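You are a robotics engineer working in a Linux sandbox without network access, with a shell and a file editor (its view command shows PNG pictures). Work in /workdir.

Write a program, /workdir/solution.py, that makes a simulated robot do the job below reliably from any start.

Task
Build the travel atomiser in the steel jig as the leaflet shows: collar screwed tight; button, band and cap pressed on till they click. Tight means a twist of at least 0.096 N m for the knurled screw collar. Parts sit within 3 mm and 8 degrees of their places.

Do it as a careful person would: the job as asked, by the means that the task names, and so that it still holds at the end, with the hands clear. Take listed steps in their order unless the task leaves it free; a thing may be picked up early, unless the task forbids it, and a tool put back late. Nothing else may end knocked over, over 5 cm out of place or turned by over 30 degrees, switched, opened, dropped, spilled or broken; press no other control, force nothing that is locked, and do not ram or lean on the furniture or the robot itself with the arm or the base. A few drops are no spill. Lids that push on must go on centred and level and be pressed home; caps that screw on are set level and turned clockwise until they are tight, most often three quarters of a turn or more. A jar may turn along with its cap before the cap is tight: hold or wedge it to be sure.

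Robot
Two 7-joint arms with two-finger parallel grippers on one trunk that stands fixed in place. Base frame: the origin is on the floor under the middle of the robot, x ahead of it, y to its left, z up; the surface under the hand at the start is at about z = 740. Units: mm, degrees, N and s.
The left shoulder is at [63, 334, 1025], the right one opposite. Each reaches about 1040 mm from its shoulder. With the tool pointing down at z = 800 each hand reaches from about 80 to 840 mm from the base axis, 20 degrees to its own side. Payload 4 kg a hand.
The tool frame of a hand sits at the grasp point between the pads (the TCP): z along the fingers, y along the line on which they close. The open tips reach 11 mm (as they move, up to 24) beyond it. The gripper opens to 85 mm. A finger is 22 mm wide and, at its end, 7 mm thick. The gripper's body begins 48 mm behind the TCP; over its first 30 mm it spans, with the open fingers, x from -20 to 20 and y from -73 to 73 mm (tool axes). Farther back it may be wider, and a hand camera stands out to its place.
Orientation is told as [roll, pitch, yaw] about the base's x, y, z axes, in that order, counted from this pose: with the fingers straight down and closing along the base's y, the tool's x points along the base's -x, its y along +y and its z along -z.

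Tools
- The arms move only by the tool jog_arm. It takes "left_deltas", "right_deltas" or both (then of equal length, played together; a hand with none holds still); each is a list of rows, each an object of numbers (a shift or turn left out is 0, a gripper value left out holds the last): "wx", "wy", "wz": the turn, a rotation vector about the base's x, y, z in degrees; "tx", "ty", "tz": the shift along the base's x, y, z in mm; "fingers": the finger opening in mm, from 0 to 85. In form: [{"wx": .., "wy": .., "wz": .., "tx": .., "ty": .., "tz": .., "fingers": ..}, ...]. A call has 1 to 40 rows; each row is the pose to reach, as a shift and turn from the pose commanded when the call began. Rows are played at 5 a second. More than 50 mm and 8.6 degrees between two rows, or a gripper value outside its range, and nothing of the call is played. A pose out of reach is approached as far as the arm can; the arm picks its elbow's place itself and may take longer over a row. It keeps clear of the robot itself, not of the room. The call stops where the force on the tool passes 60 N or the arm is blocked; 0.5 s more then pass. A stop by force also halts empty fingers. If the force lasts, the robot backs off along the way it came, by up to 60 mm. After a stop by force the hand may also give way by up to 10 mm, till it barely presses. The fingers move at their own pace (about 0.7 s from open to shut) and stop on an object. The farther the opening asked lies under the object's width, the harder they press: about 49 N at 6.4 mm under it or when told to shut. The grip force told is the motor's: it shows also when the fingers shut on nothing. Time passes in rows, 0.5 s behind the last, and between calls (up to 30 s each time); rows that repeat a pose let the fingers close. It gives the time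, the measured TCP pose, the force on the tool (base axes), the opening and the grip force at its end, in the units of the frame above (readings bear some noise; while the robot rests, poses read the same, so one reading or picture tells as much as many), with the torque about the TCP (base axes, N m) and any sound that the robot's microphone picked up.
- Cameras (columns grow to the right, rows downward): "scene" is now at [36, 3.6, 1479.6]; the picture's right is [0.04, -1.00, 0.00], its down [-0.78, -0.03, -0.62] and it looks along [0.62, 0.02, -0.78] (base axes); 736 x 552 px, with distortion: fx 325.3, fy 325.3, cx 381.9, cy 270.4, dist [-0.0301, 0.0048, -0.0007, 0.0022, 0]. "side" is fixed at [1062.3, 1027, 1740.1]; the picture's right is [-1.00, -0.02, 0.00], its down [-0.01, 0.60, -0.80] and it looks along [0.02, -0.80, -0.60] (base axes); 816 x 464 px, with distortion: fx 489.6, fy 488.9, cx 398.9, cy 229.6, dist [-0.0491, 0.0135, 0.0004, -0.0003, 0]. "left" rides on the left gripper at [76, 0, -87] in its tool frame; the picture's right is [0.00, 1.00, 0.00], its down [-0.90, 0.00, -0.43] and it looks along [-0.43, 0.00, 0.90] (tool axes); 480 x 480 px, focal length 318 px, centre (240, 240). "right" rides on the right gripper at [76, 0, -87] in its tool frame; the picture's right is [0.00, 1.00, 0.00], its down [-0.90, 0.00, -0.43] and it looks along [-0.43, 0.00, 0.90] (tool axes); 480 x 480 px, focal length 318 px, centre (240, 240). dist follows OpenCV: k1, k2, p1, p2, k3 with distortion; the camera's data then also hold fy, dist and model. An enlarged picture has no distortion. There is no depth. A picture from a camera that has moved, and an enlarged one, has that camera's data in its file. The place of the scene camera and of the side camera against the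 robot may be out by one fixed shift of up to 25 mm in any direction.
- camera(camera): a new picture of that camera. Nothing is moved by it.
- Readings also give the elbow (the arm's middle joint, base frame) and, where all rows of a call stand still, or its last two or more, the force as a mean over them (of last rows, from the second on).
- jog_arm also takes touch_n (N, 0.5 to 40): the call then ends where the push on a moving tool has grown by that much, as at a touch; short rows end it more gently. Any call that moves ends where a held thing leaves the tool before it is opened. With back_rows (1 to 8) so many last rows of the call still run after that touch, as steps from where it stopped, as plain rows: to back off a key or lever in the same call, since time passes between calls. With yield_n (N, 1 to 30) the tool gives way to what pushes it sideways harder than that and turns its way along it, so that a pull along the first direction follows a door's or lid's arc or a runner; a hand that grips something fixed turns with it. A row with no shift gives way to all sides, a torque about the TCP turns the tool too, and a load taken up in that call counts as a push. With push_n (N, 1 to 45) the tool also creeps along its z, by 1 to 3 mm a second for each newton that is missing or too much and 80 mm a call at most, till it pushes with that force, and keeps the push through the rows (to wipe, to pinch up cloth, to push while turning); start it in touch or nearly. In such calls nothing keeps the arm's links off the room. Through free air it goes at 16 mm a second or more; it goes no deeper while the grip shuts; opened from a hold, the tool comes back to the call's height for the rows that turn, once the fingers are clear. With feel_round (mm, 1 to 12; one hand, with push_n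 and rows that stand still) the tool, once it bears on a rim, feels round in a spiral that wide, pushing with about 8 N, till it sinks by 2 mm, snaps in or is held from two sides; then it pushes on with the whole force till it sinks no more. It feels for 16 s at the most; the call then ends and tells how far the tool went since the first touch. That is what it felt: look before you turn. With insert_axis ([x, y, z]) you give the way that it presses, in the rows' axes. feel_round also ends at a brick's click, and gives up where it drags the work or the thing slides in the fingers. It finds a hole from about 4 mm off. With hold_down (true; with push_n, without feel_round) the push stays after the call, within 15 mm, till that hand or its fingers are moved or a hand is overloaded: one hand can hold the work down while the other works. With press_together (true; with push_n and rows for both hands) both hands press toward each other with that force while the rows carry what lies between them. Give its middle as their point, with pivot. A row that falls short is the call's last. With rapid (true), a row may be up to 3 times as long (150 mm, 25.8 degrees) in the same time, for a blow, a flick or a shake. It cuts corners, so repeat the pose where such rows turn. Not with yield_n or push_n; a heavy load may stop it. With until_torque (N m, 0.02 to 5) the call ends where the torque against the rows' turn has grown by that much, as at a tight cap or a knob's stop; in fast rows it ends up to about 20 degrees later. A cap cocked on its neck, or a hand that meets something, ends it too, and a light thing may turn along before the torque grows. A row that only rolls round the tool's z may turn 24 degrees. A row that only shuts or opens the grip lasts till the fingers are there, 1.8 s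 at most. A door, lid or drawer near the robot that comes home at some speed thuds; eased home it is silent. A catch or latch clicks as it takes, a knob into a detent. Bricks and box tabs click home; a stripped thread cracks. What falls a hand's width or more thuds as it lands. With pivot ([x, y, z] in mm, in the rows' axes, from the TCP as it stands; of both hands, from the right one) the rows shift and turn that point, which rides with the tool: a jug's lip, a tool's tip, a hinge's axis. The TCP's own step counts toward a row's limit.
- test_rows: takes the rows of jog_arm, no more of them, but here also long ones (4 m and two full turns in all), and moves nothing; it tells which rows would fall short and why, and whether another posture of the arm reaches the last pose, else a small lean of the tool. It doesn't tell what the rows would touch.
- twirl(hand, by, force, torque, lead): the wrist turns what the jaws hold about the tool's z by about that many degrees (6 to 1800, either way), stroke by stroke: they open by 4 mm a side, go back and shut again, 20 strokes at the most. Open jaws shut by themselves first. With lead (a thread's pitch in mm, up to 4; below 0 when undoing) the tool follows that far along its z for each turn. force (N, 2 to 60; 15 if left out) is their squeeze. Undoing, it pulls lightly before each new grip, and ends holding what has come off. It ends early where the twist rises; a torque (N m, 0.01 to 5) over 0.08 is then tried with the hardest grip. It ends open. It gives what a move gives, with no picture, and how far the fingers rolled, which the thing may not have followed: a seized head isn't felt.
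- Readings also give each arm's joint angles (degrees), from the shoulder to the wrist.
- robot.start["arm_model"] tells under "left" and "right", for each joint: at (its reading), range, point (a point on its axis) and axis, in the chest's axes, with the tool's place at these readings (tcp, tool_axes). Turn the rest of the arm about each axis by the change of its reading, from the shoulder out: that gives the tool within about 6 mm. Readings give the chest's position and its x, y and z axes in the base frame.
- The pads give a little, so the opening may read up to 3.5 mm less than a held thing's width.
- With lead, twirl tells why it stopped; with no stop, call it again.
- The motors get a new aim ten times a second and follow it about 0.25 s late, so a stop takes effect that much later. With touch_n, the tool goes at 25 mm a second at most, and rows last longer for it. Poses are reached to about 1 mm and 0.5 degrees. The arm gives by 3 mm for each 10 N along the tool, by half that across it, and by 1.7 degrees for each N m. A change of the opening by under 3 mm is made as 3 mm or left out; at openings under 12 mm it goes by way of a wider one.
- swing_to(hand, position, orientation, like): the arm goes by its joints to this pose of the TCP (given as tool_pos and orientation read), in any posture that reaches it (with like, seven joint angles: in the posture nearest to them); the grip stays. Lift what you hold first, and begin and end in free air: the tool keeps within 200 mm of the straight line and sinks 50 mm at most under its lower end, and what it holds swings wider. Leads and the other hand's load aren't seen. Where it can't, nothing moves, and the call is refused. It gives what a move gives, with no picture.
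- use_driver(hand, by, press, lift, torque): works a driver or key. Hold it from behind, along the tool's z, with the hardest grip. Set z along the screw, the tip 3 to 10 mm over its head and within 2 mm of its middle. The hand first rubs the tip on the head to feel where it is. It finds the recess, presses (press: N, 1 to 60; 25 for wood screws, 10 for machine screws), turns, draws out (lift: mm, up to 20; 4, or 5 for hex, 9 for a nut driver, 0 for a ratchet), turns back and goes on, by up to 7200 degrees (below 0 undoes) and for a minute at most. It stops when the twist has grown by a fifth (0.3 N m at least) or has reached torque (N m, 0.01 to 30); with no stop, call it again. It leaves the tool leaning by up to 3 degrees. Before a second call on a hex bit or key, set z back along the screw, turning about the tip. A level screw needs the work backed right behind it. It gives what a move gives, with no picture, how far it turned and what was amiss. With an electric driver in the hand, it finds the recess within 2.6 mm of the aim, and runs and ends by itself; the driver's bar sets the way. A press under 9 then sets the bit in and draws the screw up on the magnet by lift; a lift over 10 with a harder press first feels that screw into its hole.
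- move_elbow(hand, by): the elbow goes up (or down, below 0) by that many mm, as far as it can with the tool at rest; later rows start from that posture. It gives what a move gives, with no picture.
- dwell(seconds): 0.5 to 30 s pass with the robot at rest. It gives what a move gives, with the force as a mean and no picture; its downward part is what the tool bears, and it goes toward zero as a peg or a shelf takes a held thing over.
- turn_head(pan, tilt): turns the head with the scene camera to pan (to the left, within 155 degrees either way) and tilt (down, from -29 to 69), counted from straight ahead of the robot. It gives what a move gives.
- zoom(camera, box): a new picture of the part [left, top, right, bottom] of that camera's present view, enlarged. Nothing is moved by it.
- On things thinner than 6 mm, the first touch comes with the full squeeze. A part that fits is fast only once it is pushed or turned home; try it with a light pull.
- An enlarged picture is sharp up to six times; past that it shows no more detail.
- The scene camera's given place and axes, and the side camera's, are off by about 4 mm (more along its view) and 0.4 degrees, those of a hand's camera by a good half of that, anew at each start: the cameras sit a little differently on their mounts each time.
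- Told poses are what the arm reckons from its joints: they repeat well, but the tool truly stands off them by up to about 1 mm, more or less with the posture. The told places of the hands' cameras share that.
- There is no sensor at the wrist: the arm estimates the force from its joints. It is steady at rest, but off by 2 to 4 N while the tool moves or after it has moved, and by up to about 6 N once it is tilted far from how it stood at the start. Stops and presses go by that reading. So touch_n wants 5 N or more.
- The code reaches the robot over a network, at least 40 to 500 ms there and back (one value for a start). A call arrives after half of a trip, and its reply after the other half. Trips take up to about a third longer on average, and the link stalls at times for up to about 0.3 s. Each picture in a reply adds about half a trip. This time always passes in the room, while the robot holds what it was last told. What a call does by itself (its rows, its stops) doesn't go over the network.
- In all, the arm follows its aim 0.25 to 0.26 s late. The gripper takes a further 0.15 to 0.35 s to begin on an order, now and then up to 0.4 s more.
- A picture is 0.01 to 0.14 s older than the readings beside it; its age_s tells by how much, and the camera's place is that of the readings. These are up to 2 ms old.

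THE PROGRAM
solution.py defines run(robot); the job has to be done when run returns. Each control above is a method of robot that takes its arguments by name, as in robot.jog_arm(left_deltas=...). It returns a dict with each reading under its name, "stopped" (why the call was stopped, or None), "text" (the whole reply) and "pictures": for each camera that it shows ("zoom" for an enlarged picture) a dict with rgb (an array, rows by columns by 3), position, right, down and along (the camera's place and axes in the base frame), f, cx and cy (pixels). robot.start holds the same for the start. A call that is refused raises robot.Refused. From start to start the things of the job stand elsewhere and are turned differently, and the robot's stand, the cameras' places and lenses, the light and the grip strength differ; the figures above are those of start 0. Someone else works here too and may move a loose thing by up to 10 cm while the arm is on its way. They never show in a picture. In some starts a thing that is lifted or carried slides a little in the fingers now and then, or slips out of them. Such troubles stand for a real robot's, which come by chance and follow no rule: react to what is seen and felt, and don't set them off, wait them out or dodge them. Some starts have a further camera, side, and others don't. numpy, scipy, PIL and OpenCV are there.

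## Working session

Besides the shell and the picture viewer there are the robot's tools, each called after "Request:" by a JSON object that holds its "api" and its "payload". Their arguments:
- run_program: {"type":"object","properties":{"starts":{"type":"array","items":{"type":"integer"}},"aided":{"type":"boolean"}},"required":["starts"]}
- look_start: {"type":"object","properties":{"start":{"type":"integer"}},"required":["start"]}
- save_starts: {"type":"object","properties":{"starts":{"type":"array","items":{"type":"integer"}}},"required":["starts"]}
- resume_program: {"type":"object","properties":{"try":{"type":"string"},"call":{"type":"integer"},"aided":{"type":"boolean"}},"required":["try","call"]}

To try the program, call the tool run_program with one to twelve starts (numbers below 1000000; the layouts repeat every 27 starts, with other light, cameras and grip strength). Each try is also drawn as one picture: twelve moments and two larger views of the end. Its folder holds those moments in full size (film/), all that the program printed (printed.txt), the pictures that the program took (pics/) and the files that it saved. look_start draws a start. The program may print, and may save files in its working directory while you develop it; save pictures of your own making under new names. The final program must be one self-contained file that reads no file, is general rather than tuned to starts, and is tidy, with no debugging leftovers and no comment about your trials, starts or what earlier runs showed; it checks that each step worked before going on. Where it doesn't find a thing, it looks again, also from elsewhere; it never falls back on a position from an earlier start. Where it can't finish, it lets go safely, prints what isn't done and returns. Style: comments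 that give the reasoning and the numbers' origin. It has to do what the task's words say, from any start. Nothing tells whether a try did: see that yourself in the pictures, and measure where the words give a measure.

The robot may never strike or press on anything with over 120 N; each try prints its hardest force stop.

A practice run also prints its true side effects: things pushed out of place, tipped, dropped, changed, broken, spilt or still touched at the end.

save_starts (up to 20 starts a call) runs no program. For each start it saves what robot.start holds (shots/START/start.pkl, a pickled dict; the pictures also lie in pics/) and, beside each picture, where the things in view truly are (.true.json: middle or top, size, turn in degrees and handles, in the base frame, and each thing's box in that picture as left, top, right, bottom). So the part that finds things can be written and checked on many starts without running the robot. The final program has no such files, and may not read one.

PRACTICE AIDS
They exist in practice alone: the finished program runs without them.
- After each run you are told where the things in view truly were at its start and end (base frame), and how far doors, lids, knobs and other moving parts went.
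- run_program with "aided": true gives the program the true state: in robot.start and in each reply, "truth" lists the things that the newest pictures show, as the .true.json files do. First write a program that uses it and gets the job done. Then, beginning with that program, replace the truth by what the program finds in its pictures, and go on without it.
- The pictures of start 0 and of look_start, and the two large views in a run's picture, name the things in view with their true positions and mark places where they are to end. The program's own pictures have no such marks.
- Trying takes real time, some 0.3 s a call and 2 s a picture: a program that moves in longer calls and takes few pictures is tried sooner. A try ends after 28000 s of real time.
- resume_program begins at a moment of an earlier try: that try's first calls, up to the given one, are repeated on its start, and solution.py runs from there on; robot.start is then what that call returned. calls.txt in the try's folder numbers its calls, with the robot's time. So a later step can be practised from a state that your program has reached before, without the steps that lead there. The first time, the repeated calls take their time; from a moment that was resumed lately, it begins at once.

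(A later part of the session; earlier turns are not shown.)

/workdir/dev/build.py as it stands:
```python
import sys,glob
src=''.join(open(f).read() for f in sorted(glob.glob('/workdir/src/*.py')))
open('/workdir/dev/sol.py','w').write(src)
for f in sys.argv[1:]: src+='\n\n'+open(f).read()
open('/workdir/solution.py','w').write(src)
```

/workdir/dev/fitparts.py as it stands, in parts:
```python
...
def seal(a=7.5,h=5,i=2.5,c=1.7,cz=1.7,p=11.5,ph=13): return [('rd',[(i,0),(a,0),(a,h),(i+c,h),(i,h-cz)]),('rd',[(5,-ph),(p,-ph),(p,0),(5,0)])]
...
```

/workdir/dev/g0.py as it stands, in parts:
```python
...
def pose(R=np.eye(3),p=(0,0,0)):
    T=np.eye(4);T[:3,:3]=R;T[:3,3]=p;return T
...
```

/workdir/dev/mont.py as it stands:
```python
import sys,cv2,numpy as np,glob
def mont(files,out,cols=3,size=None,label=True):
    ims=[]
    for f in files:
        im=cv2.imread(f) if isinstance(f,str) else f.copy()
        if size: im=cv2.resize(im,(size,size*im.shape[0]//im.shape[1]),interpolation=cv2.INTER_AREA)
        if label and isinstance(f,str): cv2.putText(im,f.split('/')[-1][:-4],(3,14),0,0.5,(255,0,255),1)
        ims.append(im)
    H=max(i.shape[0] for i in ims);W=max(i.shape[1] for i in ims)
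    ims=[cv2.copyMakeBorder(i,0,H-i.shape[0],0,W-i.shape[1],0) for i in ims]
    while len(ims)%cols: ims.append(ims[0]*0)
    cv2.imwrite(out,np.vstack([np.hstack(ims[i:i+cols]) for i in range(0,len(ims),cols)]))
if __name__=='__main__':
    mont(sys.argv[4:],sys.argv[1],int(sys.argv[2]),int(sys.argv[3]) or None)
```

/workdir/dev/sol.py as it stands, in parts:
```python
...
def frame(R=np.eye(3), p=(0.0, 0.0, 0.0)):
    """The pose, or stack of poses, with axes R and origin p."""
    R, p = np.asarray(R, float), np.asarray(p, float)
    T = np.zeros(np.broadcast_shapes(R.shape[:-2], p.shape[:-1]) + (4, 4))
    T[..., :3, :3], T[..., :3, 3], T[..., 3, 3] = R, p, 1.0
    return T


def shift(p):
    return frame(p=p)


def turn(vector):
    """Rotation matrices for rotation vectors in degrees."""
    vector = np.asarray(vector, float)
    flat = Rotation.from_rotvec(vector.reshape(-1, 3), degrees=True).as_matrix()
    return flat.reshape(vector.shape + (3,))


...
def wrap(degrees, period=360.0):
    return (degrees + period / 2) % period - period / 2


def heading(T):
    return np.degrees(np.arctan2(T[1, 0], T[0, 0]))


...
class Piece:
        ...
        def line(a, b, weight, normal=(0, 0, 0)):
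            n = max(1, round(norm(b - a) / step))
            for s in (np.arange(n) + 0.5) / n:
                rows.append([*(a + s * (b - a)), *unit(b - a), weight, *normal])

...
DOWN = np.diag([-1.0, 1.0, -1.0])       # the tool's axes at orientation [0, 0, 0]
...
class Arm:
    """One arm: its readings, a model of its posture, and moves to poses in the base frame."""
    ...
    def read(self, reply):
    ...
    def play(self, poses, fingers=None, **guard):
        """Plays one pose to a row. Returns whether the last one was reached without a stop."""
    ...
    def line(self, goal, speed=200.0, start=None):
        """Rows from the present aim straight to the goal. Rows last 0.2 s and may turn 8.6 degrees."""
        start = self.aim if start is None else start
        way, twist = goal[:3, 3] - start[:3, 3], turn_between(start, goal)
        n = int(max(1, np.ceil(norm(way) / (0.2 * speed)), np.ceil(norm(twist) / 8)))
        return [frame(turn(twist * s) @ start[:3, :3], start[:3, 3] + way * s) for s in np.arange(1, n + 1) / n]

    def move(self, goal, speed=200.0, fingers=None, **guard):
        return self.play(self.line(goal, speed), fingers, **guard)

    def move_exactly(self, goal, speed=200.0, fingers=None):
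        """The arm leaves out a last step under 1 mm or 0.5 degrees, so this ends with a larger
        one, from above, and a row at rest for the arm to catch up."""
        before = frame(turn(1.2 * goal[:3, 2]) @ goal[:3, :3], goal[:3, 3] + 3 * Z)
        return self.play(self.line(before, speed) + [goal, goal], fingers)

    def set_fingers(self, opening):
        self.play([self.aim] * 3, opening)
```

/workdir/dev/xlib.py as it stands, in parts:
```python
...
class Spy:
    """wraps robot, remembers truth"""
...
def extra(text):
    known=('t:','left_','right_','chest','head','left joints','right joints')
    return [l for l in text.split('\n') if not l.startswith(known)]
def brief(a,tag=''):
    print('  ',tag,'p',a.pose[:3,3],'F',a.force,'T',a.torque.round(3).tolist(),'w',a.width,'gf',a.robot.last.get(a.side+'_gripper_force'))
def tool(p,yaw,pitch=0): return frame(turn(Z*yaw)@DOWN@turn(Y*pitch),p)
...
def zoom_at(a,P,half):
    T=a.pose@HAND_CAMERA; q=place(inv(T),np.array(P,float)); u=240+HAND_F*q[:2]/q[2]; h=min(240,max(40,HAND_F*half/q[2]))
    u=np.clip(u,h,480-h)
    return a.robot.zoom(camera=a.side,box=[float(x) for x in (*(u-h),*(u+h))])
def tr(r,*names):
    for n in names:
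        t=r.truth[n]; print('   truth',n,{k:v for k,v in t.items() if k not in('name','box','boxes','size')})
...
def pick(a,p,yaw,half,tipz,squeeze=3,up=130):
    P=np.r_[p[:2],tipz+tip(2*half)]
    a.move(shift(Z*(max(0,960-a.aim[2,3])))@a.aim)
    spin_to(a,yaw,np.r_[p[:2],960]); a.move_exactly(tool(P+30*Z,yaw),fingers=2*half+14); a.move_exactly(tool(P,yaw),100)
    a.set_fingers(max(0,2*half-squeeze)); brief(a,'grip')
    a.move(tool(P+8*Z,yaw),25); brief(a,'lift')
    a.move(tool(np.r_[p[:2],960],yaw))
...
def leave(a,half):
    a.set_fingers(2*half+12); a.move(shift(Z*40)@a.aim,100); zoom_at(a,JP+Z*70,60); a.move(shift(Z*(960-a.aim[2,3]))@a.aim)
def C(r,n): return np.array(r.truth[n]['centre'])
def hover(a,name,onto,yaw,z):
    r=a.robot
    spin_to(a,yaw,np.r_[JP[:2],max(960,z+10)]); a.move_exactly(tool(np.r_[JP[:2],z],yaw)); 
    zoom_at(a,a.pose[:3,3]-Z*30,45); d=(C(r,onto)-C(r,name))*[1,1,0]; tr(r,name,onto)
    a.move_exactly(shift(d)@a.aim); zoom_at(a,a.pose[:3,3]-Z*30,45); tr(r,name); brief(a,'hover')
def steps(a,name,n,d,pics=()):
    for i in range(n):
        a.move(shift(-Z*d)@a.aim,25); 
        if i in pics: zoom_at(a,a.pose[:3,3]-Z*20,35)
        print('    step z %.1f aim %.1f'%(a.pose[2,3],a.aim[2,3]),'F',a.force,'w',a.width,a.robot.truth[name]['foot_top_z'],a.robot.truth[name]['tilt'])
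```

Request:
{"api": "resume_program", "payload": {"try": "008_start8", "call": 33, "aided": true}}

```text
start 8: the program ran to its end; ended at 110 s after 49 calls; force stops 0; side effects: spray kit pump is still touched; picture: runs/012_start8/film.png
truly, at the start (base frame, mm): square atomiser case middle [689.0, 126.0, 783.0], turned 113.0 degrees; square refill vial middle [728.0, 67.0, 792.0], turned 31.0 degrees; neck seal middle [585.0, 110.0, 764.0], turned -90.0 degrees; atomiser pump middle [690.0, -160.0, 795.0], turned -90.0 degrees; leather case sleeve middle [742.0, 183.0, 768.0], turned -90.0 degrees; knurled screw collar middle [633.0, -248.0, 749.0], turned -144.0 degrees; spray button middle [624.0, -178.0, 759.0], turned 15.0 degrees; copper trim band middle [614.0, -77.0, 756.0], turned 40.0 degrees; tall atomiser cap middle [786.0, -148.0, 763.0], turned -12.0 degrees; steel atomiser jig middle [615.0, 10.0, 764.0], turned -90.0 degrees; atomiser parts board middle [645.0, 10.0, 777.0], turned -90.0 degrees
truly, at the end (base frame, mm): square atomiser case middle [616.0, 10.0, 791.0], turned 90.0 degrees; square refill vial middle [617.0, 11.0, 804.0], turned 0.0 degrees; neck seal middle [617.0, 10.0, 844.0], turned -91.0 degrees; atomiser pump middle [617.0, 10.0, 883.0], turned -90.0 degrees; leather case sleeve middle [742.0, 183.0, 768.0], turned -90.0 degrees; knurled screw collar middle [633.0, -248.0, 749.0], turned -144.0 degrees; spray button middle [624.0, -178.0, 759.0], turned 15.0 degrees; copper trim band middle [614.0, -77.0, 756.0], turned 40.0 degrees; tall atomiser cap middle [786.0, -148.0, 763.0], turned -12.0 degrees; steel atomiser jig middle [615.0, 10.0, 764.0], turned -90.0 degrees; atomiser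 parts board middle [645.0, 10.0, 777.0], turned -90.0 degrees; atomiser leaflet middle [894.0, 114.0, 873.0], turned -84.0 degrees
lift p [585.1 109.4 796.2] F [0.1 2.5 1.1] T [-0.48, 0.05, -0.05] w 8.8 gf 22.6
   truth seal {'centre': [616.0, 10.0, 855.0], 'yaw': -90.0, 'tilt': 1, 'foot_top_z': [850.0, 860.0]}
   truth vial {'centre': [616.0, 10.0, 804.0], 'yaw': 0.0, 'tilt': 0, 'foot_top_z': [764.0, 844.0]}
   truth seal {'centre': [616.0, 10.0, 854.0], 'yaw': -90.0, 'tilt': 1, 'foot_top_z': [849.0, 860.0]}
   hover p [615.1   9.3 879.4] F [-0.8  2.2 -0.5] T [-0.37, -0.01, 0.07] w 8.8 gf None
    step z 871.8 aim 872.8 F [-1.1  3.4  1.3] w 8.8 [841.0, 852.0] 1
    step z 869.6 aim 870.8 F [1.5 2.6 1.2] w 8.8 [839.0, 850.0] 1
    step z 869.1 aim 868.8 F [1.3 1.5 3.4] w 8.8 [839.0, 849.0] 1
    step z 869.0 aim 866.8 F [1.2 1.5 6. ] w 8.8 [839.0, 849.0] 1
    step z 869.0 aim 864.8 F [1.  2.4 8.9] w 8.8 [839.0, 849.0] 1
    step z 868.9 aim 862.8 F [ 1.2  2.1 11.6] w 8.8 [839.0, 849.0] 1
   truth seal {'centre': [616.0, 10.0, 844.0], 'yaw': -90.0, 'tilt': 0, 'foot_top_z': [839.0, 849.0]}
   truth vial {'centre': [616.0, 10.0, 804.0], 'yaw': 0.0, 'tilt': 0, 'foot_top_z': [764.0, 844.0]}
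pump
   grip p [ 689.8 -160.4  842.2] F [-2.8 -1.8  2.4] T [0.16, -0.26, 0.08] w 12.0 gf 17.3
   lift p [ 689.5 -160.3  850.5] F [ 0.2 -0.1 -2. ] T [-0.14, 0.0, 0.04] w 12.0 gf 17.0
   truth pump {'centre': [615.0, 10.0, 893.0], 'yaw': -90.0, 'tilt': 0, 'foot_top_z': [854.0, 933.0]}
   truth seal {'centre': [616.0, 10.0, 844.0], 'yaw': -90.0, 'tilt': 0, 'foot_top_z': [839.0, 849.0]}
   truth pump {'centre': [616.0, 10.0, 893.0], 'yaw': -90.0, 'tilt': 0, 'foot_top_z': [853.0, 932.0]}
   hover p [616.   10.3 939.2] F [-1.  -0.9  0.6] T [0.1, -0.07, 0.11] w 12.0 gf None
      > ["stopped in row 4 (right hand): the force on the tool changed by as much as was asked; the commanded pose now lies on the row's lin"]
   in p [616.2   9.5 931.2] F [-0.9  0.3  3.2] T [-0.13, -0.06, 0.21] w 12.0 gf 17.5
   truth pump {'centre': [616.0, 9.0, 885.0], 'yaw': -90.0, 'tilt': 0, 'foot_top_z': [845.0, 924.0]}
   truth seal {'centre': [616.0, 10.0, 844.0], 'yaw': -91.0, 'tilt': 0, 'foot_top_z': [839.0, 849.0]}
    step z 931.1 aim 929.2 F [-0.9  0.2  4.7] w 12.0 [845.0, 924.0] 0
    step z 931.0 aim 927.2 F [-1.2 -0.2  7.3] w 12.0 [845.0, 924.0] 0
    step z 930.8 aim 925.2 F [-1.5 -0.4  9.1] w 12.0 [845.0, 924.0] 1
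    step z 929.2 aim 923.2 F [-1.4  0.3 11.2] w 12.0 [843.0, 922.0] 1
    step z 929.1 aim 921.2 F [-1.5  0.5 12.8] w 12.0 [843.0, 922.0] 1
    step z 928.9 aim 919.2 F [-1.6  0.5 15. ] w 12.0 [843.0, 922.0] 1
```

```bash
cd /workdir && python dev/mont.py tmp/a.png 4 400 $(ls runs/012_start8/pics/*zoom.png | tail -10 | sed -n '2p;4p;5p;6p;7p;8p;9p;10p'); tail -22 runs/012_start8/calls.txt | tr '\n' ';'
```

```text
61 87.0 s jog_arm;62 87.9 s jog_arm;63 89.5 s jog_arm;64 91.7 s jog_arm;65 93.2 s jog_arm;66 94.9 s jog_arm;67 96.1 s jog_arm;68 97.4 s jog_arm;69 99.1 s jog_arm;70 100.5 s jog_arm;71 100.7 s zoom;72 102.1 s jog_arm;73 102.3 s zoom;74 103.9 s jog_arm;75 104.1 s zoom;76 105.1 s jog_arm;77 106.1 s jog_arm;78 107.0 s jog_arm;79 107.9 s jog_arm;80 108.8 s jog_arm;81 109.8 s jog_arm;82 110.0 s zoom;
```

View /workdir/tmp/a.png

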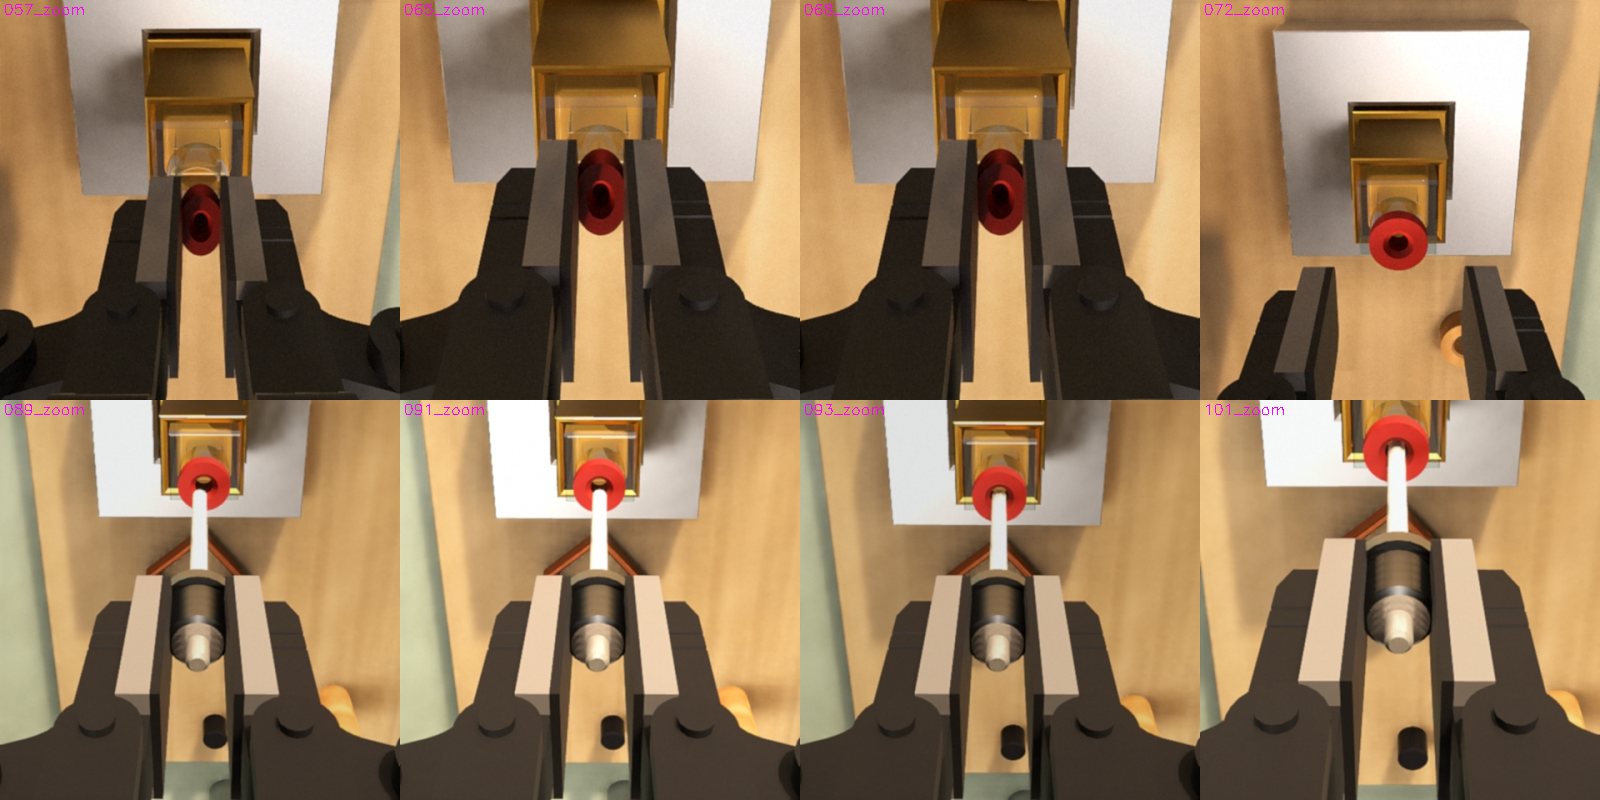

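```bash
cd /workdir && cat > dev/x1.py <<'EOF'
def run(robot):
    r=Spy(robot); L,R=Arm(r,'left'),Arm(r,'right'); a=R
    T0=tool(np.array([616,10.3,939.]),-90)
    for d in ((0,0),(-1,0),(1,0),(0,1),(0,-1),(-1,1),(-1,-1),(-2,0),(0,2)):
        T=shift((*d,0))@T0
        a.move_exactly(T); p=a.pose[:3,3].copy()
        a.move(shift(-Z*25)@T,25,touch_n=7); zoom_at(a,a.pose[:3,3]-Z*80,20)
        print(d,p,a.pose[:3,3],a.force,r.truth['pump']['foot_top_z'],C(r,'pump'),C(r,'seal'),r.truth['seal']['tilt'],C(r,'vial'))
        a.move(shift(Z*(939-a.aim[2,3]))@a.aim,50)
EOF
python dev/build.py dev/xlib.py dev/x1.py
```

```text
(no output)
```

Request:
{"api": "resume_program", "payload": {"try": "012_start8", "call": 73, "aided": true}}

```text
start 8: the program ran to its end; ended at 146 s after 36 calls; force stops 0; side effects: spray kit pump is still touched; picture: runs/013_start8/film.png
truly, at the start (base frame, mm): square atomiser case middle [689.0, 126.0, 783.0], turned 113.0 degrees; square refill vial middle [728.0, 67.0, 792.0], turned 31.0 degrees; neck seal middle [585.0, 110.0, 764.0], turned -90.0 degrees; atomiser pump middle [690.0, -160.0, 795.0], turned -90.0 degrees; leather case sleeve middle [742.0, 183.0, 768.0], turned -90.0 degrees; knurled screw collar middle [633.0, -248.0, 749.0], turned -144.0 degrees; spray button middle [624.0, -178.0, 759.0], turned 15.0 degrees; copper trim band middle [614.0, -77.0, 756.0], turned 40.0 degrees; tall atomiser cap middle [786.0, -148.0, 763.0], turned -12.0 degrees; steel atomiser jig middle [615.0, 10.0, 764.0], turned -90.0 degrees; atomiser parts board middle [645.0, 10.0, 777.0], turned -90.0 degrees
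truly, at the end (base frame, mm): square atomiser case middle [616.0, 10.0, 791.0], turned 90.0 degrees; square refill vial middle [616.0, 10.0, 804.0], turned 0.0 degrees; neck seal middle [617.0, 11.0, 870.0], turned -90.0 degrees; atomiser pump middle [616.0, 11.0, 893.0], turned -90.0 degrees; leather case sleeve middle [742.0, 183.0, 768.0], turned -90.0 degrees; knurled screw collar middle [633.0, -248.0, 749.0], turned -144.0 degrees; spray button middle [624.0, -178.0, 759.0], turned 15.0 degrees; copper trim band middle [614.0, -77.0, 756.0], turned 40.0 degrees; tall atomiser cap middle [786.0, -148.0, 763.0], turned -12.0 degrees; steel atomiser jig middle [615.0, 10.0, 764.0], turned -90.0 degrees; atomiser parts board middle [645.0, 10.0, 777.0], turned -90.0 degrees; atomiser leaflet middle [894.0, 114.0, 873.0], turned -84.0 degrees
(0, 0) [616.2  10.2 939.1] [615.8  10.  914.2] [-1.3 -0.7  1.9] [828.0, 907.0] [615.  10. 868.] [616.  10. 844.] 0 [616.  10. 804.]
      > ["stopped in row 5 (right hand): the force on the tool changed by as much as was asked; the commanded pose now lies on the row's lin"]
(-1, 0) [614.9   9.4 939.3] [614.9   9.5 914.9] [-0.8  0.6  1.2] [829.0, 908.0] [615.   9. 868.] [616.  10. 844.] 0 [616.  10. 804.]
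(1, 0) [617.4  11.  939.1] [618.   11.2 919.4] [-0.9  0.7  8.3] [833.0, 912.0] [618.  11. 873.] [619.  12. 848.] 2 [616.  10. 804.]
(0, 1) [615.9  11.8 939.1] [616.1  11.7 914.6] [-1.9 -1.5  2.8] [828.0, 908.0] [616.  11. 868.] [617.  11. 844.] 0 [616.  11. 804.]
      > ["stopped in row 5 (right hand): the force on the tool changed by as much as was asked; the commanded pose now lies on the row's lin"]
(0, -1) [616.5   9.8 939.2] [616.6   9.9 919.1] [-0.8  1.5  2.3] [833.0, 913.0] [617.   9. 873.] [617.   8. 849.] 4 [616.  11. 804.]
(-1, 1) [614.8  10.9 938.9] [614.6  11.5 914.7] [-1.5 -0.1  4.3] [829.0, 908.0] [614.  10. 868.] [615.  10. 844.] 3 [615.  10. 804.]
      > ["stopped in row 5 (right hand): the force on the tool changed by as much as was asked; the commanded pose now lies on the row's lin"]
(-1, -1) [614.8   9.3 939.2] [614.6   9.7 918.1] [-1.8  0.6  1.1] [832.0, 912.0] [615.   9. 872.] [615.   8. 848.] 9 [615.   9. 804.]
(-2, 0) [614.2   9.8 938.9] [614.2  10.  918.3] [-2.3 -0.1  6.8] [832.0, 912.0] [614.   9. 872.] [615.   8. 848.] 9 [615.   9. 804.]
(0, 2) [615.8  11.8 938.3] [616.3  11.6 914.8] [-1.6  1.7  2.2] [829.0, 908.0] [616.  11. 868.] [617.  11. 845.] 4 [616.  10. 804.]
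```

```bash
cd /workdir && cat > dev/x1.py <<'EOF'
def run(robot):
    r=Spy(robot); L,R=Arm(r,'left'),Arm(r,'right'); a=R
    T=tool(np.array([616,10.3,939.]),-90)
    a.move_exactly(T); a.move(shift(-Z*66)@T,25,touch_n=9); brief(a,'in'); zoom_at(a,a.pose[:3,3]-Z*30,30); tr(r,'pump','seal')
    leave(R,6); tr(r,'pump','seal')
    print('collar'); pick(R,np.array([633,-248.]),-90,11.6,740+5,squeeze=5)
    # look at the underside with the other hand? later
    hover(R,'collar','pump',-90,870+5+24.3+3)
    R.move(shift(-Z*45)@R.aim,25,touch_n=6); brief(R,'in'); zoom_at(R,R.pose[:3,3]-Z*20,30); tr(r,'collar','pump')
EOF
python dev/build.py dev/xlib.py dev/x1.py
```

```text
(no output)
```

Request:
{"api": "resume_program", "payload": {"try": "012_start8", "call": 73, "aided": true}}

```text
start 8: the program ran to its end; ended at 134 s after 21 calls; force stops 0; side effects: spray kit collar is still touched; picture: runs/014_start8/film.png
truly, at the start (base frame, mm): square atomiser case middle [689.0, 126.0, 783.0], turned 113.0 degrees; square refill vial middle [728.0, 67.0, 792.0], turned 31.0 degrees; neck seal middle [585.0, 110.0, 764.0], turned -90.0 degrees; atomiser pump middle [690.0, -160.0, 795.0], turned -90.0 degrees; leather case sleeve middle [742.0, 183.0, 768.0], turned -90.0 degrees; knurled screw collar middle [633.0, -248.0, 749.0], turned -144.0 degrees; spray button middle [624.0, -178.0, 759.0], turned 15.0 degrees; copper trim band middle [614.0, -77.0, 756.0], turned 40.0 degrees; tall atomiser cap middle [786.0, -148.0, 763.0], turned -12.0 degrees; steel atomiser jig middle [615.0, 10.0, 764.0], turned -90.0 degrees; atomiser parts board middle [645.0, 10.0, 777.0], turned -90.0 degrees
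truly, at the end (base frame, mm): square atomiser case middle [615.0, 9.0, 791.0], turned 90.0 degrees; square refill vial middle [616.0, 10.0, 804.0], turned 0.0 degrees; neck seal middle [616.0, 9.0, 844.0], turned -90.0 degrees; atomiser pump middle [615.0, 9.0, 831.0], turned -90.0 degrees; leather case sleeve middle [742.0, 183.0, 768.0], turned -90.0 degrees; knurled screw collar middle [616.0, 10.0, 852.0], turned -144.0 degrees; spray button middle [624.0, -178.0, 759.0], turned 15.0 degrees; copper trim band middle [614.0, -77.0, 756.0], turned 40.0 degrees; tall atomiser cap middle [786.0, -148.0, 763.0], turned -12.0 degrees; steel atomiser jig middle [615.0, 10.0, 764.0], turned -90.0 degrees; atomiser parts board middle [645.0, 10.0, 777.0], turned -90.0 degrees; atomiser leaflet middle [894.0, 114.0, 873.0], turned -84.0 degrees
   in p [616.5  10.3 876.8] F [-2.5 -0.7  6.2] T [-0.05, -0.23, 0.15] w 12.0 gf 16.8
   truth pump {'centre': [616.0, 10.0, 830.0], 'yaw': -90.0, 'tilt': 0, 'foot_top_z': [791.0, 870.0]}
   truth seal {'centre': [616.0, 10.0, 844.0], 'yaw': -90.0, 'tilt': 0, 'foot_top_z': [839.0, 849.0]}
   truth pump {'centre': [616.0, 10.0, 830.0], 'yaw': -90.0, 'tilt': 0, 'foot_top_z': [791.0, 870.0]}
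   truth seal {'centre': [616.0, 10.0, 844.0], 'yaw': -90.0, 'tilt': 0, 'foot_top_z': [839.0, 849.0]}
collar
   grip p [ 632.8 -248.   769.5] F [-1.8  0.1  1. ] T [0.02, -0.21, 0.25] w 22.0 gf 16.8
   lift p [ 633.5 -248.   777.3] F [-0.6 -0.2 -1.5] T [0.04, -0.07, 0.14] w 22.0 gf 17.2
   truth collar {'centre': [615.0, 10.0, 881.0], 'yaw': -144.0, 'tilt': 0, 'foot_top_z': [872.0, 890.0]}
   truth pump {'centre': [616.0, 10.0, 830.0], 'yaw': -90.0, 'tilt': 0, 'foot_top_z': [791.0, 870.0]}
   truth collar {'centre': [616.0, 10.0, 882.0], 'yaw': -144.0, 'tilt': 0, 'foot_top_z': [873.0, 891.0]}
   hover p [616.3   9.9 902.9] F [-2.4  0.3  2. ] T [0.0, -0.33, 0.11] w 22.0 gf None
      > ["stopped in row 8 (right hand): the force on the tool changed by as much as was asked; the commanded pose now lies on the row's lin"]
   in p [616.1   9.9 872.7] F [-0.8  0.   1.9] T [0.01, -0.1, 0.1] w 22.0 gf 16.6
   truth collar {'centre': [616.0, 10.0, 852.0], 'yaw': -144.0, 'tilt': 0, 'foot_top_z': [843.0, 861.0]}
   truth pump {'centre': [615.0, 9.0, 831.0], 'yaw': -90.0, 'tilt': 3, 'foot_top_z': [791.0, 871.0]}
```

```bash
cd /workdir && tail -3 runs/014_start8/calls.txt; cat > dev/x1.py <<'EOF'
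def run(robot):
    r=Spy(robot); L,R=Arm(r,'left'),Arm(r,'right'); a=R
    print(a.joints)
    steps(a,'collar',2,2,(1,))
    for i in range(11):
        a.play(a.line(frame(turn(-Z*20)@a.aim[:3,:3],a.aim[:3,3])),push_n=6); a.aim=a.pose
        zoom_at(a,a.pose[:3,3]-Z*20,30); t=r.truth['collar']
        print(i,a.pose[:3,3],'yaw %.0f'%heading(a.pose@frame(DOWN)),a.force,a.torque.round(3).tolist(),t['yaw'],t['foot_top_z'],t['tilt'],r.truth['pump']['tilt'],r.truth['vial']['yaw'],r.truth['case']['yaw'],a.joints[-1])
EOF
python dev/build.py dev/xlib.py dev/x1.py
```

```text
92 131.3 s zoom
93 133.8 s jog_arm
94 134.0 s zoom
```

Request:
{"api": "resume_program", "payload": {"try": "014_start8", "call": 94, "aided": true}}

```text
start 8: the program ran to its end; ended at 155 s after 25 calls; force stops 0; side effects: spray kit collar is still touched; picture: runs/015_start8/film.png
truly, at the start (base frame, mm): square atomiser case middle [689.0, 126.0, 783.0], turned 113.0 degrees; square refill vial middle [728.0, 67.0, 792.0], turned 31.0 degrees; neck seal middle [585.0, 110.0, 764.0], turned -90.0 degrees; atomiser pump middle [690.0, -160.0, 795.0], turned -90.0 degrees; leather case sleeve middle [742.0, 183.0, 768.0], turned -90.0 degrees; knurled screw collar middle [633.0, -248.0, 749.0], turned -144.0 degrees; spray button middle [624.0, -178.0, 759.0], turned 15.0 degrees; copper trim band middle [614.0, -77.0, 756.0], turned 40.0 degrees; tall atomiser cap middle [786.0, -148.0, 763.0], turned -12.0 degrees; steel atomiser jig middle [615.0, 10.0, 764.0], turned -90.0 degrees; atomiser parts board middle [645.0, 10.0, 777.0], turned -90.0 degrees
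truly, at the end (base frame, mm): square atomiser case middle [616.0, 9.0, 791.0], turned 89.0 degrees; square refill vial middle [616.0, 9.0, 804.0], turned -2.0 degrees; neck seal middle [616.0, 8.0, 844.0], turned -92.0 degrees; atomiser pump middle [616.0, 8.0, 831.0], turned -91.0 degrees; leather case sleeve middle [742.0, 183.0, 768.0], turned -90.0 degrees; knurled screw collar middle [616.0, 9.0, 851.0], turned -3.0 degrees; spray button middle [624.0, -178.0, 759.0], turned 15.0 degrees; copper trim band middle [614.0, -77.0, 756.0], turned 40.0 degrees; tall atomiser cap middle [786.0, -148.0, 763.0], turned -12.0 degrees; steel atomiser jig middle [615.0, 10.0, 764.0], turned -90.0 degrees; atomiser parts board middle [645.0, 10.0, 777.0], turned -90.0 degrees; atomiser leaflet middle [894.0, 114.0, 873.0], turned -84.0 degrees
[ 23.5  57.9 -22.6  47.9  19.5  77.3  49.6]
    step z 872.4 aim 870.5 F [-0.9 -0.2  4.2] w 22.0 [843.0, 861.0] 0
    step z 872.3 aim 868.5 F [-1.8 -0.8  7. ] w 22.0 [843.0, 861.0] 0
0 [616.4  10.1 872.2] yaw -110 [-3.6 -1.5  7.5] [0.14, -0.3, 0.14] -164.0 [843.0, 861.0] 0 2 -1.0 89.0 31.5
1 [616.2  10.  872.1] yaw -130 [-2.8 -0.1  5.2] [-0.08, -0.25, 0.18] 176.0 [843.0, 861.0] 0 2 -1.0 89.0 13.0
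2 [615.9  10.3 872. ] yaw -150 [-2.2  0.2  5.2] [-0.15, -0.13, 0.16] 156.0 [843.0, 861.0] 0 2 -1.0 89.0 -5.2
3 [616.   10.4 872.2] yaw -170 [-2.   0.7  7.5] [-0.15, -0.02, 0.11] 137.0 [843.0, 861.0] 0 2 -1.0 89.0 -23.3
4 [615.8  10.2 872.1] yaw 170 [-2.9  0.9  3.8] [-0.25, -0.18, 0.14] 116.0 [843.0, 861.0] 0 2 -2.0 89.0 -41.9
5 [616.1  10.8 871.9] yaw 150 [-2.1 -0.4  6.5] [0.03, 0.01, 0.09] 96.0 [842.0, 860.0] 0 3 -2.0 89.0 -60.2
6 [616.   10.2 871.9] yaw 130 [-3.2  2.3  5.2] [-0.3, -0.36, 0.1] 77.0 [842.0, 861.0] 0 2 -2.0 89.0 -78.1
7 [616.1  10.2 871.8] yaw 110 [-1.6 -0.7  3.7] [0.28, -0.06, 0.03] 57.0 [842.0, 860.0] 0 2 -2.0 89.0 -96.5
8 [616.3  10.1 871.5] yaw 90 [-1.8 -0.2  7. ] [-0.04, -0.01, 0.04] 36.0 [842.0, 860.0] 0 2 -2.0 89.0 -114.8
9 [616.4  10.3 871.4] yaw 70 [-2.2  1.4  3.7] [-0.23, -0.18, 0.24] 17.0 [842.0, 860.0] 0 2 -2.0 89.0 -133.2
10 [616.7  10.1 871.3] yaw 50 [-2.3  0.   7.4] [0.03, -0.18, 0.04] -3.0 [842.0, 860.0] 0 2 -2.0 89.0 -151.4
```

```bash
cd /workdir && cat > dev/x1.py <<'EOF'
def run(robot):
    r=Spy(robot); L,R=Arm(r,'left'),Arm(r,'right'); a=R
    steps(a,'collar',1,2)
    for i in range(3):
        rep=r.twirl(hand='right',by=720,force=15,torque=0.13,lead=1.5); a.read(rep); a.aim=a.pose; print(extra(rep['text']),rep['t'])
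        zoom_at(a,a.pose[:3,3]-Z*20,30); t=r.truth['collar']
        print(i,a.pose[:3,3],'yaw %.0f'%heading(a.pose@frame(DOWN)),a.force,a.torque.round(3).tolist(),t['yaw'],t['foot_top_z'],t['tilt'],r.truth['pump']['tilt'],r.truth['vial']['yaw'],r.truth['case']['yaw'],a.joints[-1],a.width)
EOF
python dev/build.py dev/xlib.py dev/x1.py
```

```text
(no output)
```

Request:
{"api": "resume_program", "payload": {"try": "014_start8", "call": 94, "aided": true}}

```text
start 8: the program ran to its end; ended at 236 s after 7 calls; force stops 0; side effects: none; picture: runs/016_start8/film.png
truly, at the start (base frame, mm): square atomiser case middle [689.0, 126.0, 783.0], turned 113.0 degrees; square refill vial middle [728.0, 67.0, 792.0], turned 31.0 degrees; neck seal middle [585.0, 110.0, 764.0], turned -90.0 degrees; atomiser pump middle [690.0, -160.0, 795.0], turned -90.0 degrees; leather case sleeve middle [742.0, 183.0, 768.0], turned -90.0 degrees; knurled screw collar middle [633.0, -248.0, 749.0], turned -144.0 degrees; spray button middle [624.0, -178.0, 759.0], turned 15.0 degrees; copper trim band middle [614.0, -77.0, 756.0], turned 40.0 degrees; tall atomiser cap middle [786.0, -148.0, 763.0], turned -12.0 degrees; steel atomiser jig middle [615.0, 10.0, 764.0], turned -90.0 degrees; atomiser parts board middle [645.0, 10.0, 777.0], turned -90.0 degrees
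truly, at the end (base frame, mm): square atomiser case middle [615.0, 10.0, 791.0], turned 87.0 degrees; square refill vial middle [615.0, 10.0, 804.0], turned -4.0 degrees; atomiser pump middle [615.0, 10.0, 831.0], turned -94.0 degrees; leather case sleeve middle [742.0, 183.0, 768.0], turned -90.0 degrees; knurled screw collar middle [615.0, 10.0, 846.0], turned -147.0 degrees; spray button middle [624.0, -178.0, 759.0], turned 15.0 degrees; copper trim band middle [614.0, -77.0, 756.0], turned 40.0 degrees; tall atomiser cap middle [786.0, -148.0, 763.0], turned -12.0 degrees; steel atomiser jig middle [615.0, 10.0, 764.0], turned -90.0 degrees; atomiser parts board middle [645.0, 10.0, 777.0], turned -90.0 degrees; atomiser leaflet middle [894.0, 114.0, 873.0], turned -84.0 degrees
    step z 872.5 aim 870.6 F [-1.  -0.3  4.4] w 22.0 [843.0, 861.0] 0
      > ['fingers rolled: 720.0', 'strokes: 5']
['fingers rolled: 720.0', 'strokes: 5'] 183.8
0 [615.5  10.8 868.9] yaw 90 [-1.1  0.   1.1] [0.0, -0.06, 0.03] -142.0 [839.0, 857.0] 0 2 -6.0 87.0 -113.8 34.0
      > ['fingers rolled: 347.0', 'strokes: 4', 'stopped: the twist at the wrist rose to the torque asked for']
['fingers rolled: 347.0', 'strokes: 4', 'stopped: the twist at the wrist rose to the torque asked for'] 223.7
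1 [615.7   9.5 868. ] yaw 148 [ 0.  -0.2 -0.6] [-0.05, -0.01, 0.09] -144.0 [837.0, 855.0] 0 1 -2.0 87.0 -60.0 34.0
      > ['fingers rolled: 2.0', 'strokes: 2', 'stopped: the twist at the wrist rose to the torque asked for']
['fingers rolled: 2.0', 'strokes: 2', 'stopped: the twist at the wrist rose to the torque asked for'] 236.0
2 [615.8   9.1 868.1] yaw 137 [-1.1 -0.5 -0.2] [0.08, -0.09, 0.06] -147.0 [837.0, 855.0] 0 1 -4.0 87.0 -69.8 34.9
```

```bash
cd /workdir && tail -8 runs/016_start8/calls.txt; cat > dev/x1.py <<'EOF'
def run(robot):
    r=Spy(robot); L,R=Arm(r,'left'),Arm(r,'right'); a=R
    a.set_fingers(0); brief(a,'grip')
    for i,d in enumerate([3]*4+[-3]*5+[4]*22):
        a.play([frame(turn(-Z*d)@a.aim[:3,:3],a.aim[:3,3])]*2)
        zoom_at(a,a.pose[:3,3]-Z*20,30); t=r.truth['collar']
        print(i,d,'yaw %.1f'%heading(a.pose@frame(DOWN)),a.force,a.torque.round(3).tolist(),'collar',t['yaw'],'vial',r.truth['vial']['yaw'],'rel',wrap(t['yaw']-r.truth['vial']['yaw']),t['foot_top_z'])
EOF
python dev/build.py dev/xlib.py dev/x1.py
```

```text
94 134.0 s zoom
95 135.1 s jog_arm
96 183.8 s twirl
97 184.0 s zoom
98 223.7 s twirl
99 224.0 s zoom
100 236.0 s twirl
101 236.2 s zoom
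```

Request:
{"api": "resume_program", "payload": {"try": "016_start8", "call": 99, "aided": true}}

```text
start 8: the program ran to its end; ended at 271 s after 63 calls; force stops 0; side effects: spray kit collar is still touched; picture: runs/017_start8/film.png
truly, at the start (base frame, mm): square atomiser case middle [689.0, 126.0, 783.0], turned 113.0 degrees; square refill vial middle [728.0, 67.0, 792.0], turned 31.0 degrees; neck seal middle [585.0, 110.0, 764.0], turned -90.0 degrees; atomiser pump middle [690.0, -160.0, 795.0], turned -90.0 degrees; leather case sleeve middle [742.0, 183.0, 768.0], turned -90.0 degrees; knurled screw collar middle [633.0, -248.0, 749.0], turned -144.0 degrees; spray button middle [624.0, -178.0, 759.0], turned 15.0 degrees; copper trim band middle [614.0, -77.0, 756.0], turned 40.0 degrees; tall atomiser cap middle [786.0, -148.0, 763.0], turned -12.0 degrees; steel atomiser jig middle [615.0, 10.0, 764.0], turned -90.0 degrees; atomiser parts board middle [645.0, 10.0, 777.0], turned -90.0 degrees
truly, at the end (base frame, mm): square atomiser case middle [616.0, 10.0, 791.0], turned 86.0 degrees; square refill vial middle [616.0, 10.0, 804.0], turned -7.0 degrees; atomiser pump middle [616.0, 10.0, 831.0], turned -97.0 degrees; leather case sleeve middle [742.0, 183.0, 768.0], turned -90.0 degrees; knurled screw collar middle [616.0, 10.0, 846.0], turned -150.0 degrees; spray button middle [624.0, -178.0, 759.0], turned 15.0 degrees; copper trim band middle [614.0, -77.0, 756.0], turned 40.0 degrees; tall atomiser cap middle [786.0, -148.0, 763.0], turned -12.0 degrees; steel atomiser jig middle [615.0, 10.0, 764.0], turned -91.0 degrees; atomiser parts board middle [645.0, 10.0, 777.0], turned -90.0 degrees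; atomiser leaflet middle [894.0, 114.0, 873.0], turned -84.0 degrees
 -0.2, 0.14] collar -141.0 vial 2.0 rel -143.0 [837.0, 855.0]
7 -3 yaw 148.1 [-1.   0.1  1.6] [-0.1, -0.26, 0.18] collar -138.0 vial 5.0 rel -143.0 [837.0, 856.0]
8 -3 yaw 150.8 [-1.3 -0.5  0.3] [0.03, -0.27, -0.15] collar -135.0 vial 6.0 rel -141.0 [837.0, 855.0]
9 4 yaw 147.4 [-0.9 -1.   1.2] [0.14, -0.08, 0.03] collar -139.0 vial 2.0 rel -141.0 [837.0, 855.0]
10 4 yaw 143.4 [-1.5 -0.3  2.2] [-0.04, -0.2, 0.07] collar -143.0 vial -2.0 rel -141.0 [837.0, 855.0]
11 4 yaw 139.3 [-0.8 -0.1  2.1] [-0.09, -0.12, 0.18] collar -147.0 vial -6.0 rel -141.0 [837.0, 855.0]
12 4 yaw 135.5 [ 0.2 -0.2  0.5] [-0.06, -0.05, 0.25] collar -150.0 vial -6.0 rel -144.0 [837.0, 855.0]
13 4 yaw 131.5 [-0.6  0.1  0.2] [-0.14, 0.03, 0.33] collar -150.0 vial -6.0 rel -144.0 [837.0, 855.0]
14 4 yaw 127.5 [-0.7 -1.4  1.6] [0.21, -0.19, 0.16] collar -149.0 vial -6.0 rel -143.0 [837.0, 855.0]
15 4 yaw 123.1 [-2.1 -0.7  0.9] [-0.2, -0.28, 0.13] collar -149.0 vial -6.0 rel -143.0 [837.0, 855.0]
16 4 yaw 119.7 [-2.6 -1.6  1.3] [0.19, -0.23, 0.31] collar -150.0 vial -6.0 rel -144.0 [837.0, 855.0]
17 4 yaw 116.0 [-2.6 -0.1  0.3] [-0.08, -0.4, 0.58] collar -150.0 vial -7.0 rel -143.0 [837.0, 855.0]
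18 4 yaw 111.8 [ 0.1 -2.   0.4] [0.18, 0.08, 0.6] collar -150.0 vial -7.0 rel -143.0 [837.0, 855.0]
19 4 yaw 107.8 [-1.  -0.2  1.2] [-0.17, -0.1, 0.46] collar -150.0 vial -7.0 rel -143.0 [837.0, 855.0]
20 4 yaw 103.8 [-2.9  0.7  0.7] [-0.14, -0.07, 0.48] collar -150.0 vial -7.0 rel -143.0 [837.0, 855.0]
21 4 yaw 99.5 [-3.5 -0.4  1. ] [-0.08, -0.21, 0.39] collar -150.0 vial -7.0 rel -143.0 [837.0, 855.0]
22 4 yaw 95.4 [-0.9 -1.3  0. ] [0.04, 0.06, 0.18] collar -150.0 vial -7.0 rel -143.0 [837.0, 855.0]
23 4 yaw 91.1 [-3.  -0.4  0. ] [-0.01, -0.05, 0.28] collar -150.0 vial -6.0 rel -144.0 [837.0, 855.0]
24 4 yaw 87.2 [-2.9 -2.2  1.1] [0.37, -0.01, 0.05] collar -149.0 vial -6.0 rel -143.0 [837.0, 856.0]
25 4 yaw 83.8 [-3.9 -1.   1.4] [-0.14, 0.0, 0.37] collar -150.0 vial -7.0 rel -143.0 [837.0, 855.0]
26 4 yaw 80.0 [-4.5 -0.7  0.5] [-0.17, -0.06, 0.69] collar -150.0 vial -7.0 rel -143.0 [837.0, 855.0]
27 4 yaw 75.8 [-3.8 -2.1  1.2] [0.15, -0.05, 0.63] collar -150.0 vial -7.0 rel -143.0 [837.0, 855.0]
28 4 yaw 72.0 [-4.6  0.   0.8] [-0.14, -0.2, 0.54] collar -150.0 vial -7.0 rel -143.0 [837.0, 855.0]
29 4 yaw 67.8 [-3.3  1.4  0.7] [-0.09, -0.01, 0.39] collar -150.0 vial -7.0 rel -143.0 [837.0, 855.0]
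30 4 yaw 63.6 [-4.2 -1.1  2.5] [0.15, -0.13, 0.35] collar -150.0 vial -7.0 rel -143.0 [837.0, 855.0]
```

```bash
cd /workdir && grep -c '>' runs/017_start8/printed.txt; grep jig truth.txt | head -27 | awk '{print $4,$5}' | sort | uniq -c
cat > dev/x1.py <<'EOF'
def run(robot):
    r=Spy(robot); L,R=Arm(r,'left'),Arm(r,'right'); a=R
    a.move(shift(Z*90)@a.aim); a.play([frame(turn(Z*8*i)@a.aim[:3,:3],a.aim[:3,3]) for i in range(1,17)])
    print('button'); pick(R,np.array([624,-178.]),-90,7,752+4,squeeze=6)
    hover(R,'button','pump',-90,870+4+24.5+4)
    R.move(shift(-Z*15)@R.aim,25,touch_n=6); brief(R,'in'); zoom_at(R,R.pose[:3,3]-Z*20,30); tr(r,'button','pump')
    steps(R,'button',10,3,(1,3,5,7,9))
    leave(R,7); tr(r,'button','pump')
EOF
python dev/build.py dev/xlib.py dev/x1.py
```

```text
0
      3 [615.0, 10.0,
      9 [685.0, -10.0,
      2 [685.0, -110.0,
      2 [685.0, -60.0,
      4 [685.0, 40.0,
      2 [685.0, 90.0,
      1 [735.0, -60.0,
      1 [735.0, 90.0,
```

Request:
{"api": "resume_program", "payload": {"try": "016_start8", "call": 101, "aided": true}}

```text
start 8: the program ran to its end; ended at 277 s after 35 calls; force stops 0; side effects: none; picture: runs/018_start8/film.png
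truly, at the start (base frame, mm): square atomiser case middle [689.0, 126.0, 783.0], turned 113.0 degrees; square refill vial middle [728.0, 67.0, 792.0], turned 31.0 degrees; neck seal middle [585.0, 110.0, 764.0], turned -90.0 degrees; atomiser pump middle [690.0, -160.0, 795.0], turned -90.0 degrees; leather case sleeve middle [742.0, 183.0, 768.0], turned -90.0 degrees; knurled screw collar middle [633.0, -248.0, 749.0], turned -144.0 degrees; spray button middle [624.0, -178.0, 759.0], turned 15.0 degrees; copper trim band middle [614.0, -77.0, 756.0], turned 40.0 degrees; tall atomiser cap middle [786.0, -148.0, 763.0], turned -12.0 degrees; steel atomiser jig middle [615.0, 10.0, 764.0], turned -90.0 degrees; atomiser parts board middle [645.0, 10.0, 777.0], turned -90.0 degrees
truly, at the end (base frame, mm): square atomiser case middle [616.0, 10.0, 791.0], turned 90.0 degrees; square refill vial middle [616.0, 11.0, 804.0], turned 0.0 degrees; atomiser pump middle [616.0, 11.0, 830.0], turned -95.0 degrees; leather case sleeve middle [742.0, 183.0, 768.0], turned -90.0 degrees; knurled screw collar middle [616.0, 11.0, 846.0], turned -144.0 degrees; spray button middle [616.0, 11.0, 871.0], turned 12.0 degrees; copper trim band middle [614.0, -77.0, 756.0], turned 40.0 degrees; tall atomiser cap middle [786.0, -148.0, 763.0], turned -12.0 degrees; steel atomiser jig middle [615.0, 10.0, 764.0], turned -90.0 degrees; atomiser parts board middle [645.0, 10.0, 777.0], turned -90.0 degrees; atomiser leaflet middle [894.0, 114.0, 873.0], turned -84.0 degrees
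button
   grip p [ 624.  -177.4  781. ] F [-1.6  0.4  2.1] T [-0.04, -0.35, 0.15] w 14.0 gf 24.6
   lift p [ 624.  -177.4  789.1] F [ 0.6 -0.7 -1.2] T [0.16, 0.21, -0.05] w 14.0 gf 24.9
   truth button {'centre': [615.0, 9.0, 881.0], 'yaw': 15.0, 'tilt': 0, 'foot_top_z': [874.0, 888.0]}
   truth pump {'centre': [615.0, 10.0, 831.0], 'yaw': -94.0, 'tilt': 1, 'foot_top_z': [791.0, 871.0]}
   truth button {'centre': [615.0, 11.0, 881.0], 'yaw': 15.0, 'tilt': 0, 'foot_top_z': [874.0, 888.0]}
   hover p [615.1  11.5 903. ] F [-2.1 -0.1  1.1] T [-0.16, -0.22, 0.11] w 14.0 gf None
      > ["stopped in row 3 (right hand): the force on the tool changed by as much as was asked; the commanded pose now lies on the row's lin"]
   in p [615.3  11.5 894.7] F [-2.8  0.6  1.8] T [0.03, -0.44, 0.2] w 14.0 gf 24.8
   truth button {'centre': [615.0, 11.0, 873.0], 'yaw': 15.0, 'tilt': 0, 'foot_top_z': [866.0, 880.0]}
   truth pump {'centre': [615.0, 10.0, 831.0], 'yaw': -94.0, 'tilt': 1, 'foot_top_z': [791.0, 871.0]}
    step z 894.6 aim 891.7 F [-2.5  0.8  5.2] w 14.0 [866.0, 880.0] 0
    step z 894.4 aim 888.7 F [-2.2 -0.8  7.9] w 14.0 [865.0, 880.0] 0
    step z 893.9 aim 885.7 F [-3.1 -1.4 11.4] w 14.0 [865.0, 879.0] 1
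    step z 893.9 aim 882.7 F [-3.5 -2.1 14.5] w 14.0 [865.0, 879.0] 1
    step z 893.6 aim 879.7 F [-3.3 -2.3 18.1] w 14.0 [864.0, 879.0] 1
      > ['heard: snap']
    step z 892.4 aim 876.7 F [-4.1 -2.2 22.6] w 14.0 [864.0, 878.0] 0
    step z 892.2 aim 873.7 F [-5.2 -1.8 26.5] w 14.0 [864.0, 878.0] 0
    step z 892.3 aim 870.7 F [-6.1 -3.1 29.2] w 14.0 [863.0, 878.0] 1
    step z 892.2 aim 867.7 F [-6.6 -2.4 33.4] w 14.0 [863.0, 877.0] 1
    step z 892.1 aim 864.7 F [-6.6 -4.3 35.6] w 14.0 [863.0, 877.0] 1
   truth button {'centre': [616.0, 11.0, 871.0], 'yaw': 12.0, 'tilt': 0, 'foot_top_z': [864.0, 878.0]}
   truth pump {'centre': [616.0, 11.0, 830.0], 'yaw': -95.0, 'tilt': 0, 'foot_top_z': [791.0, 870.0]}
```

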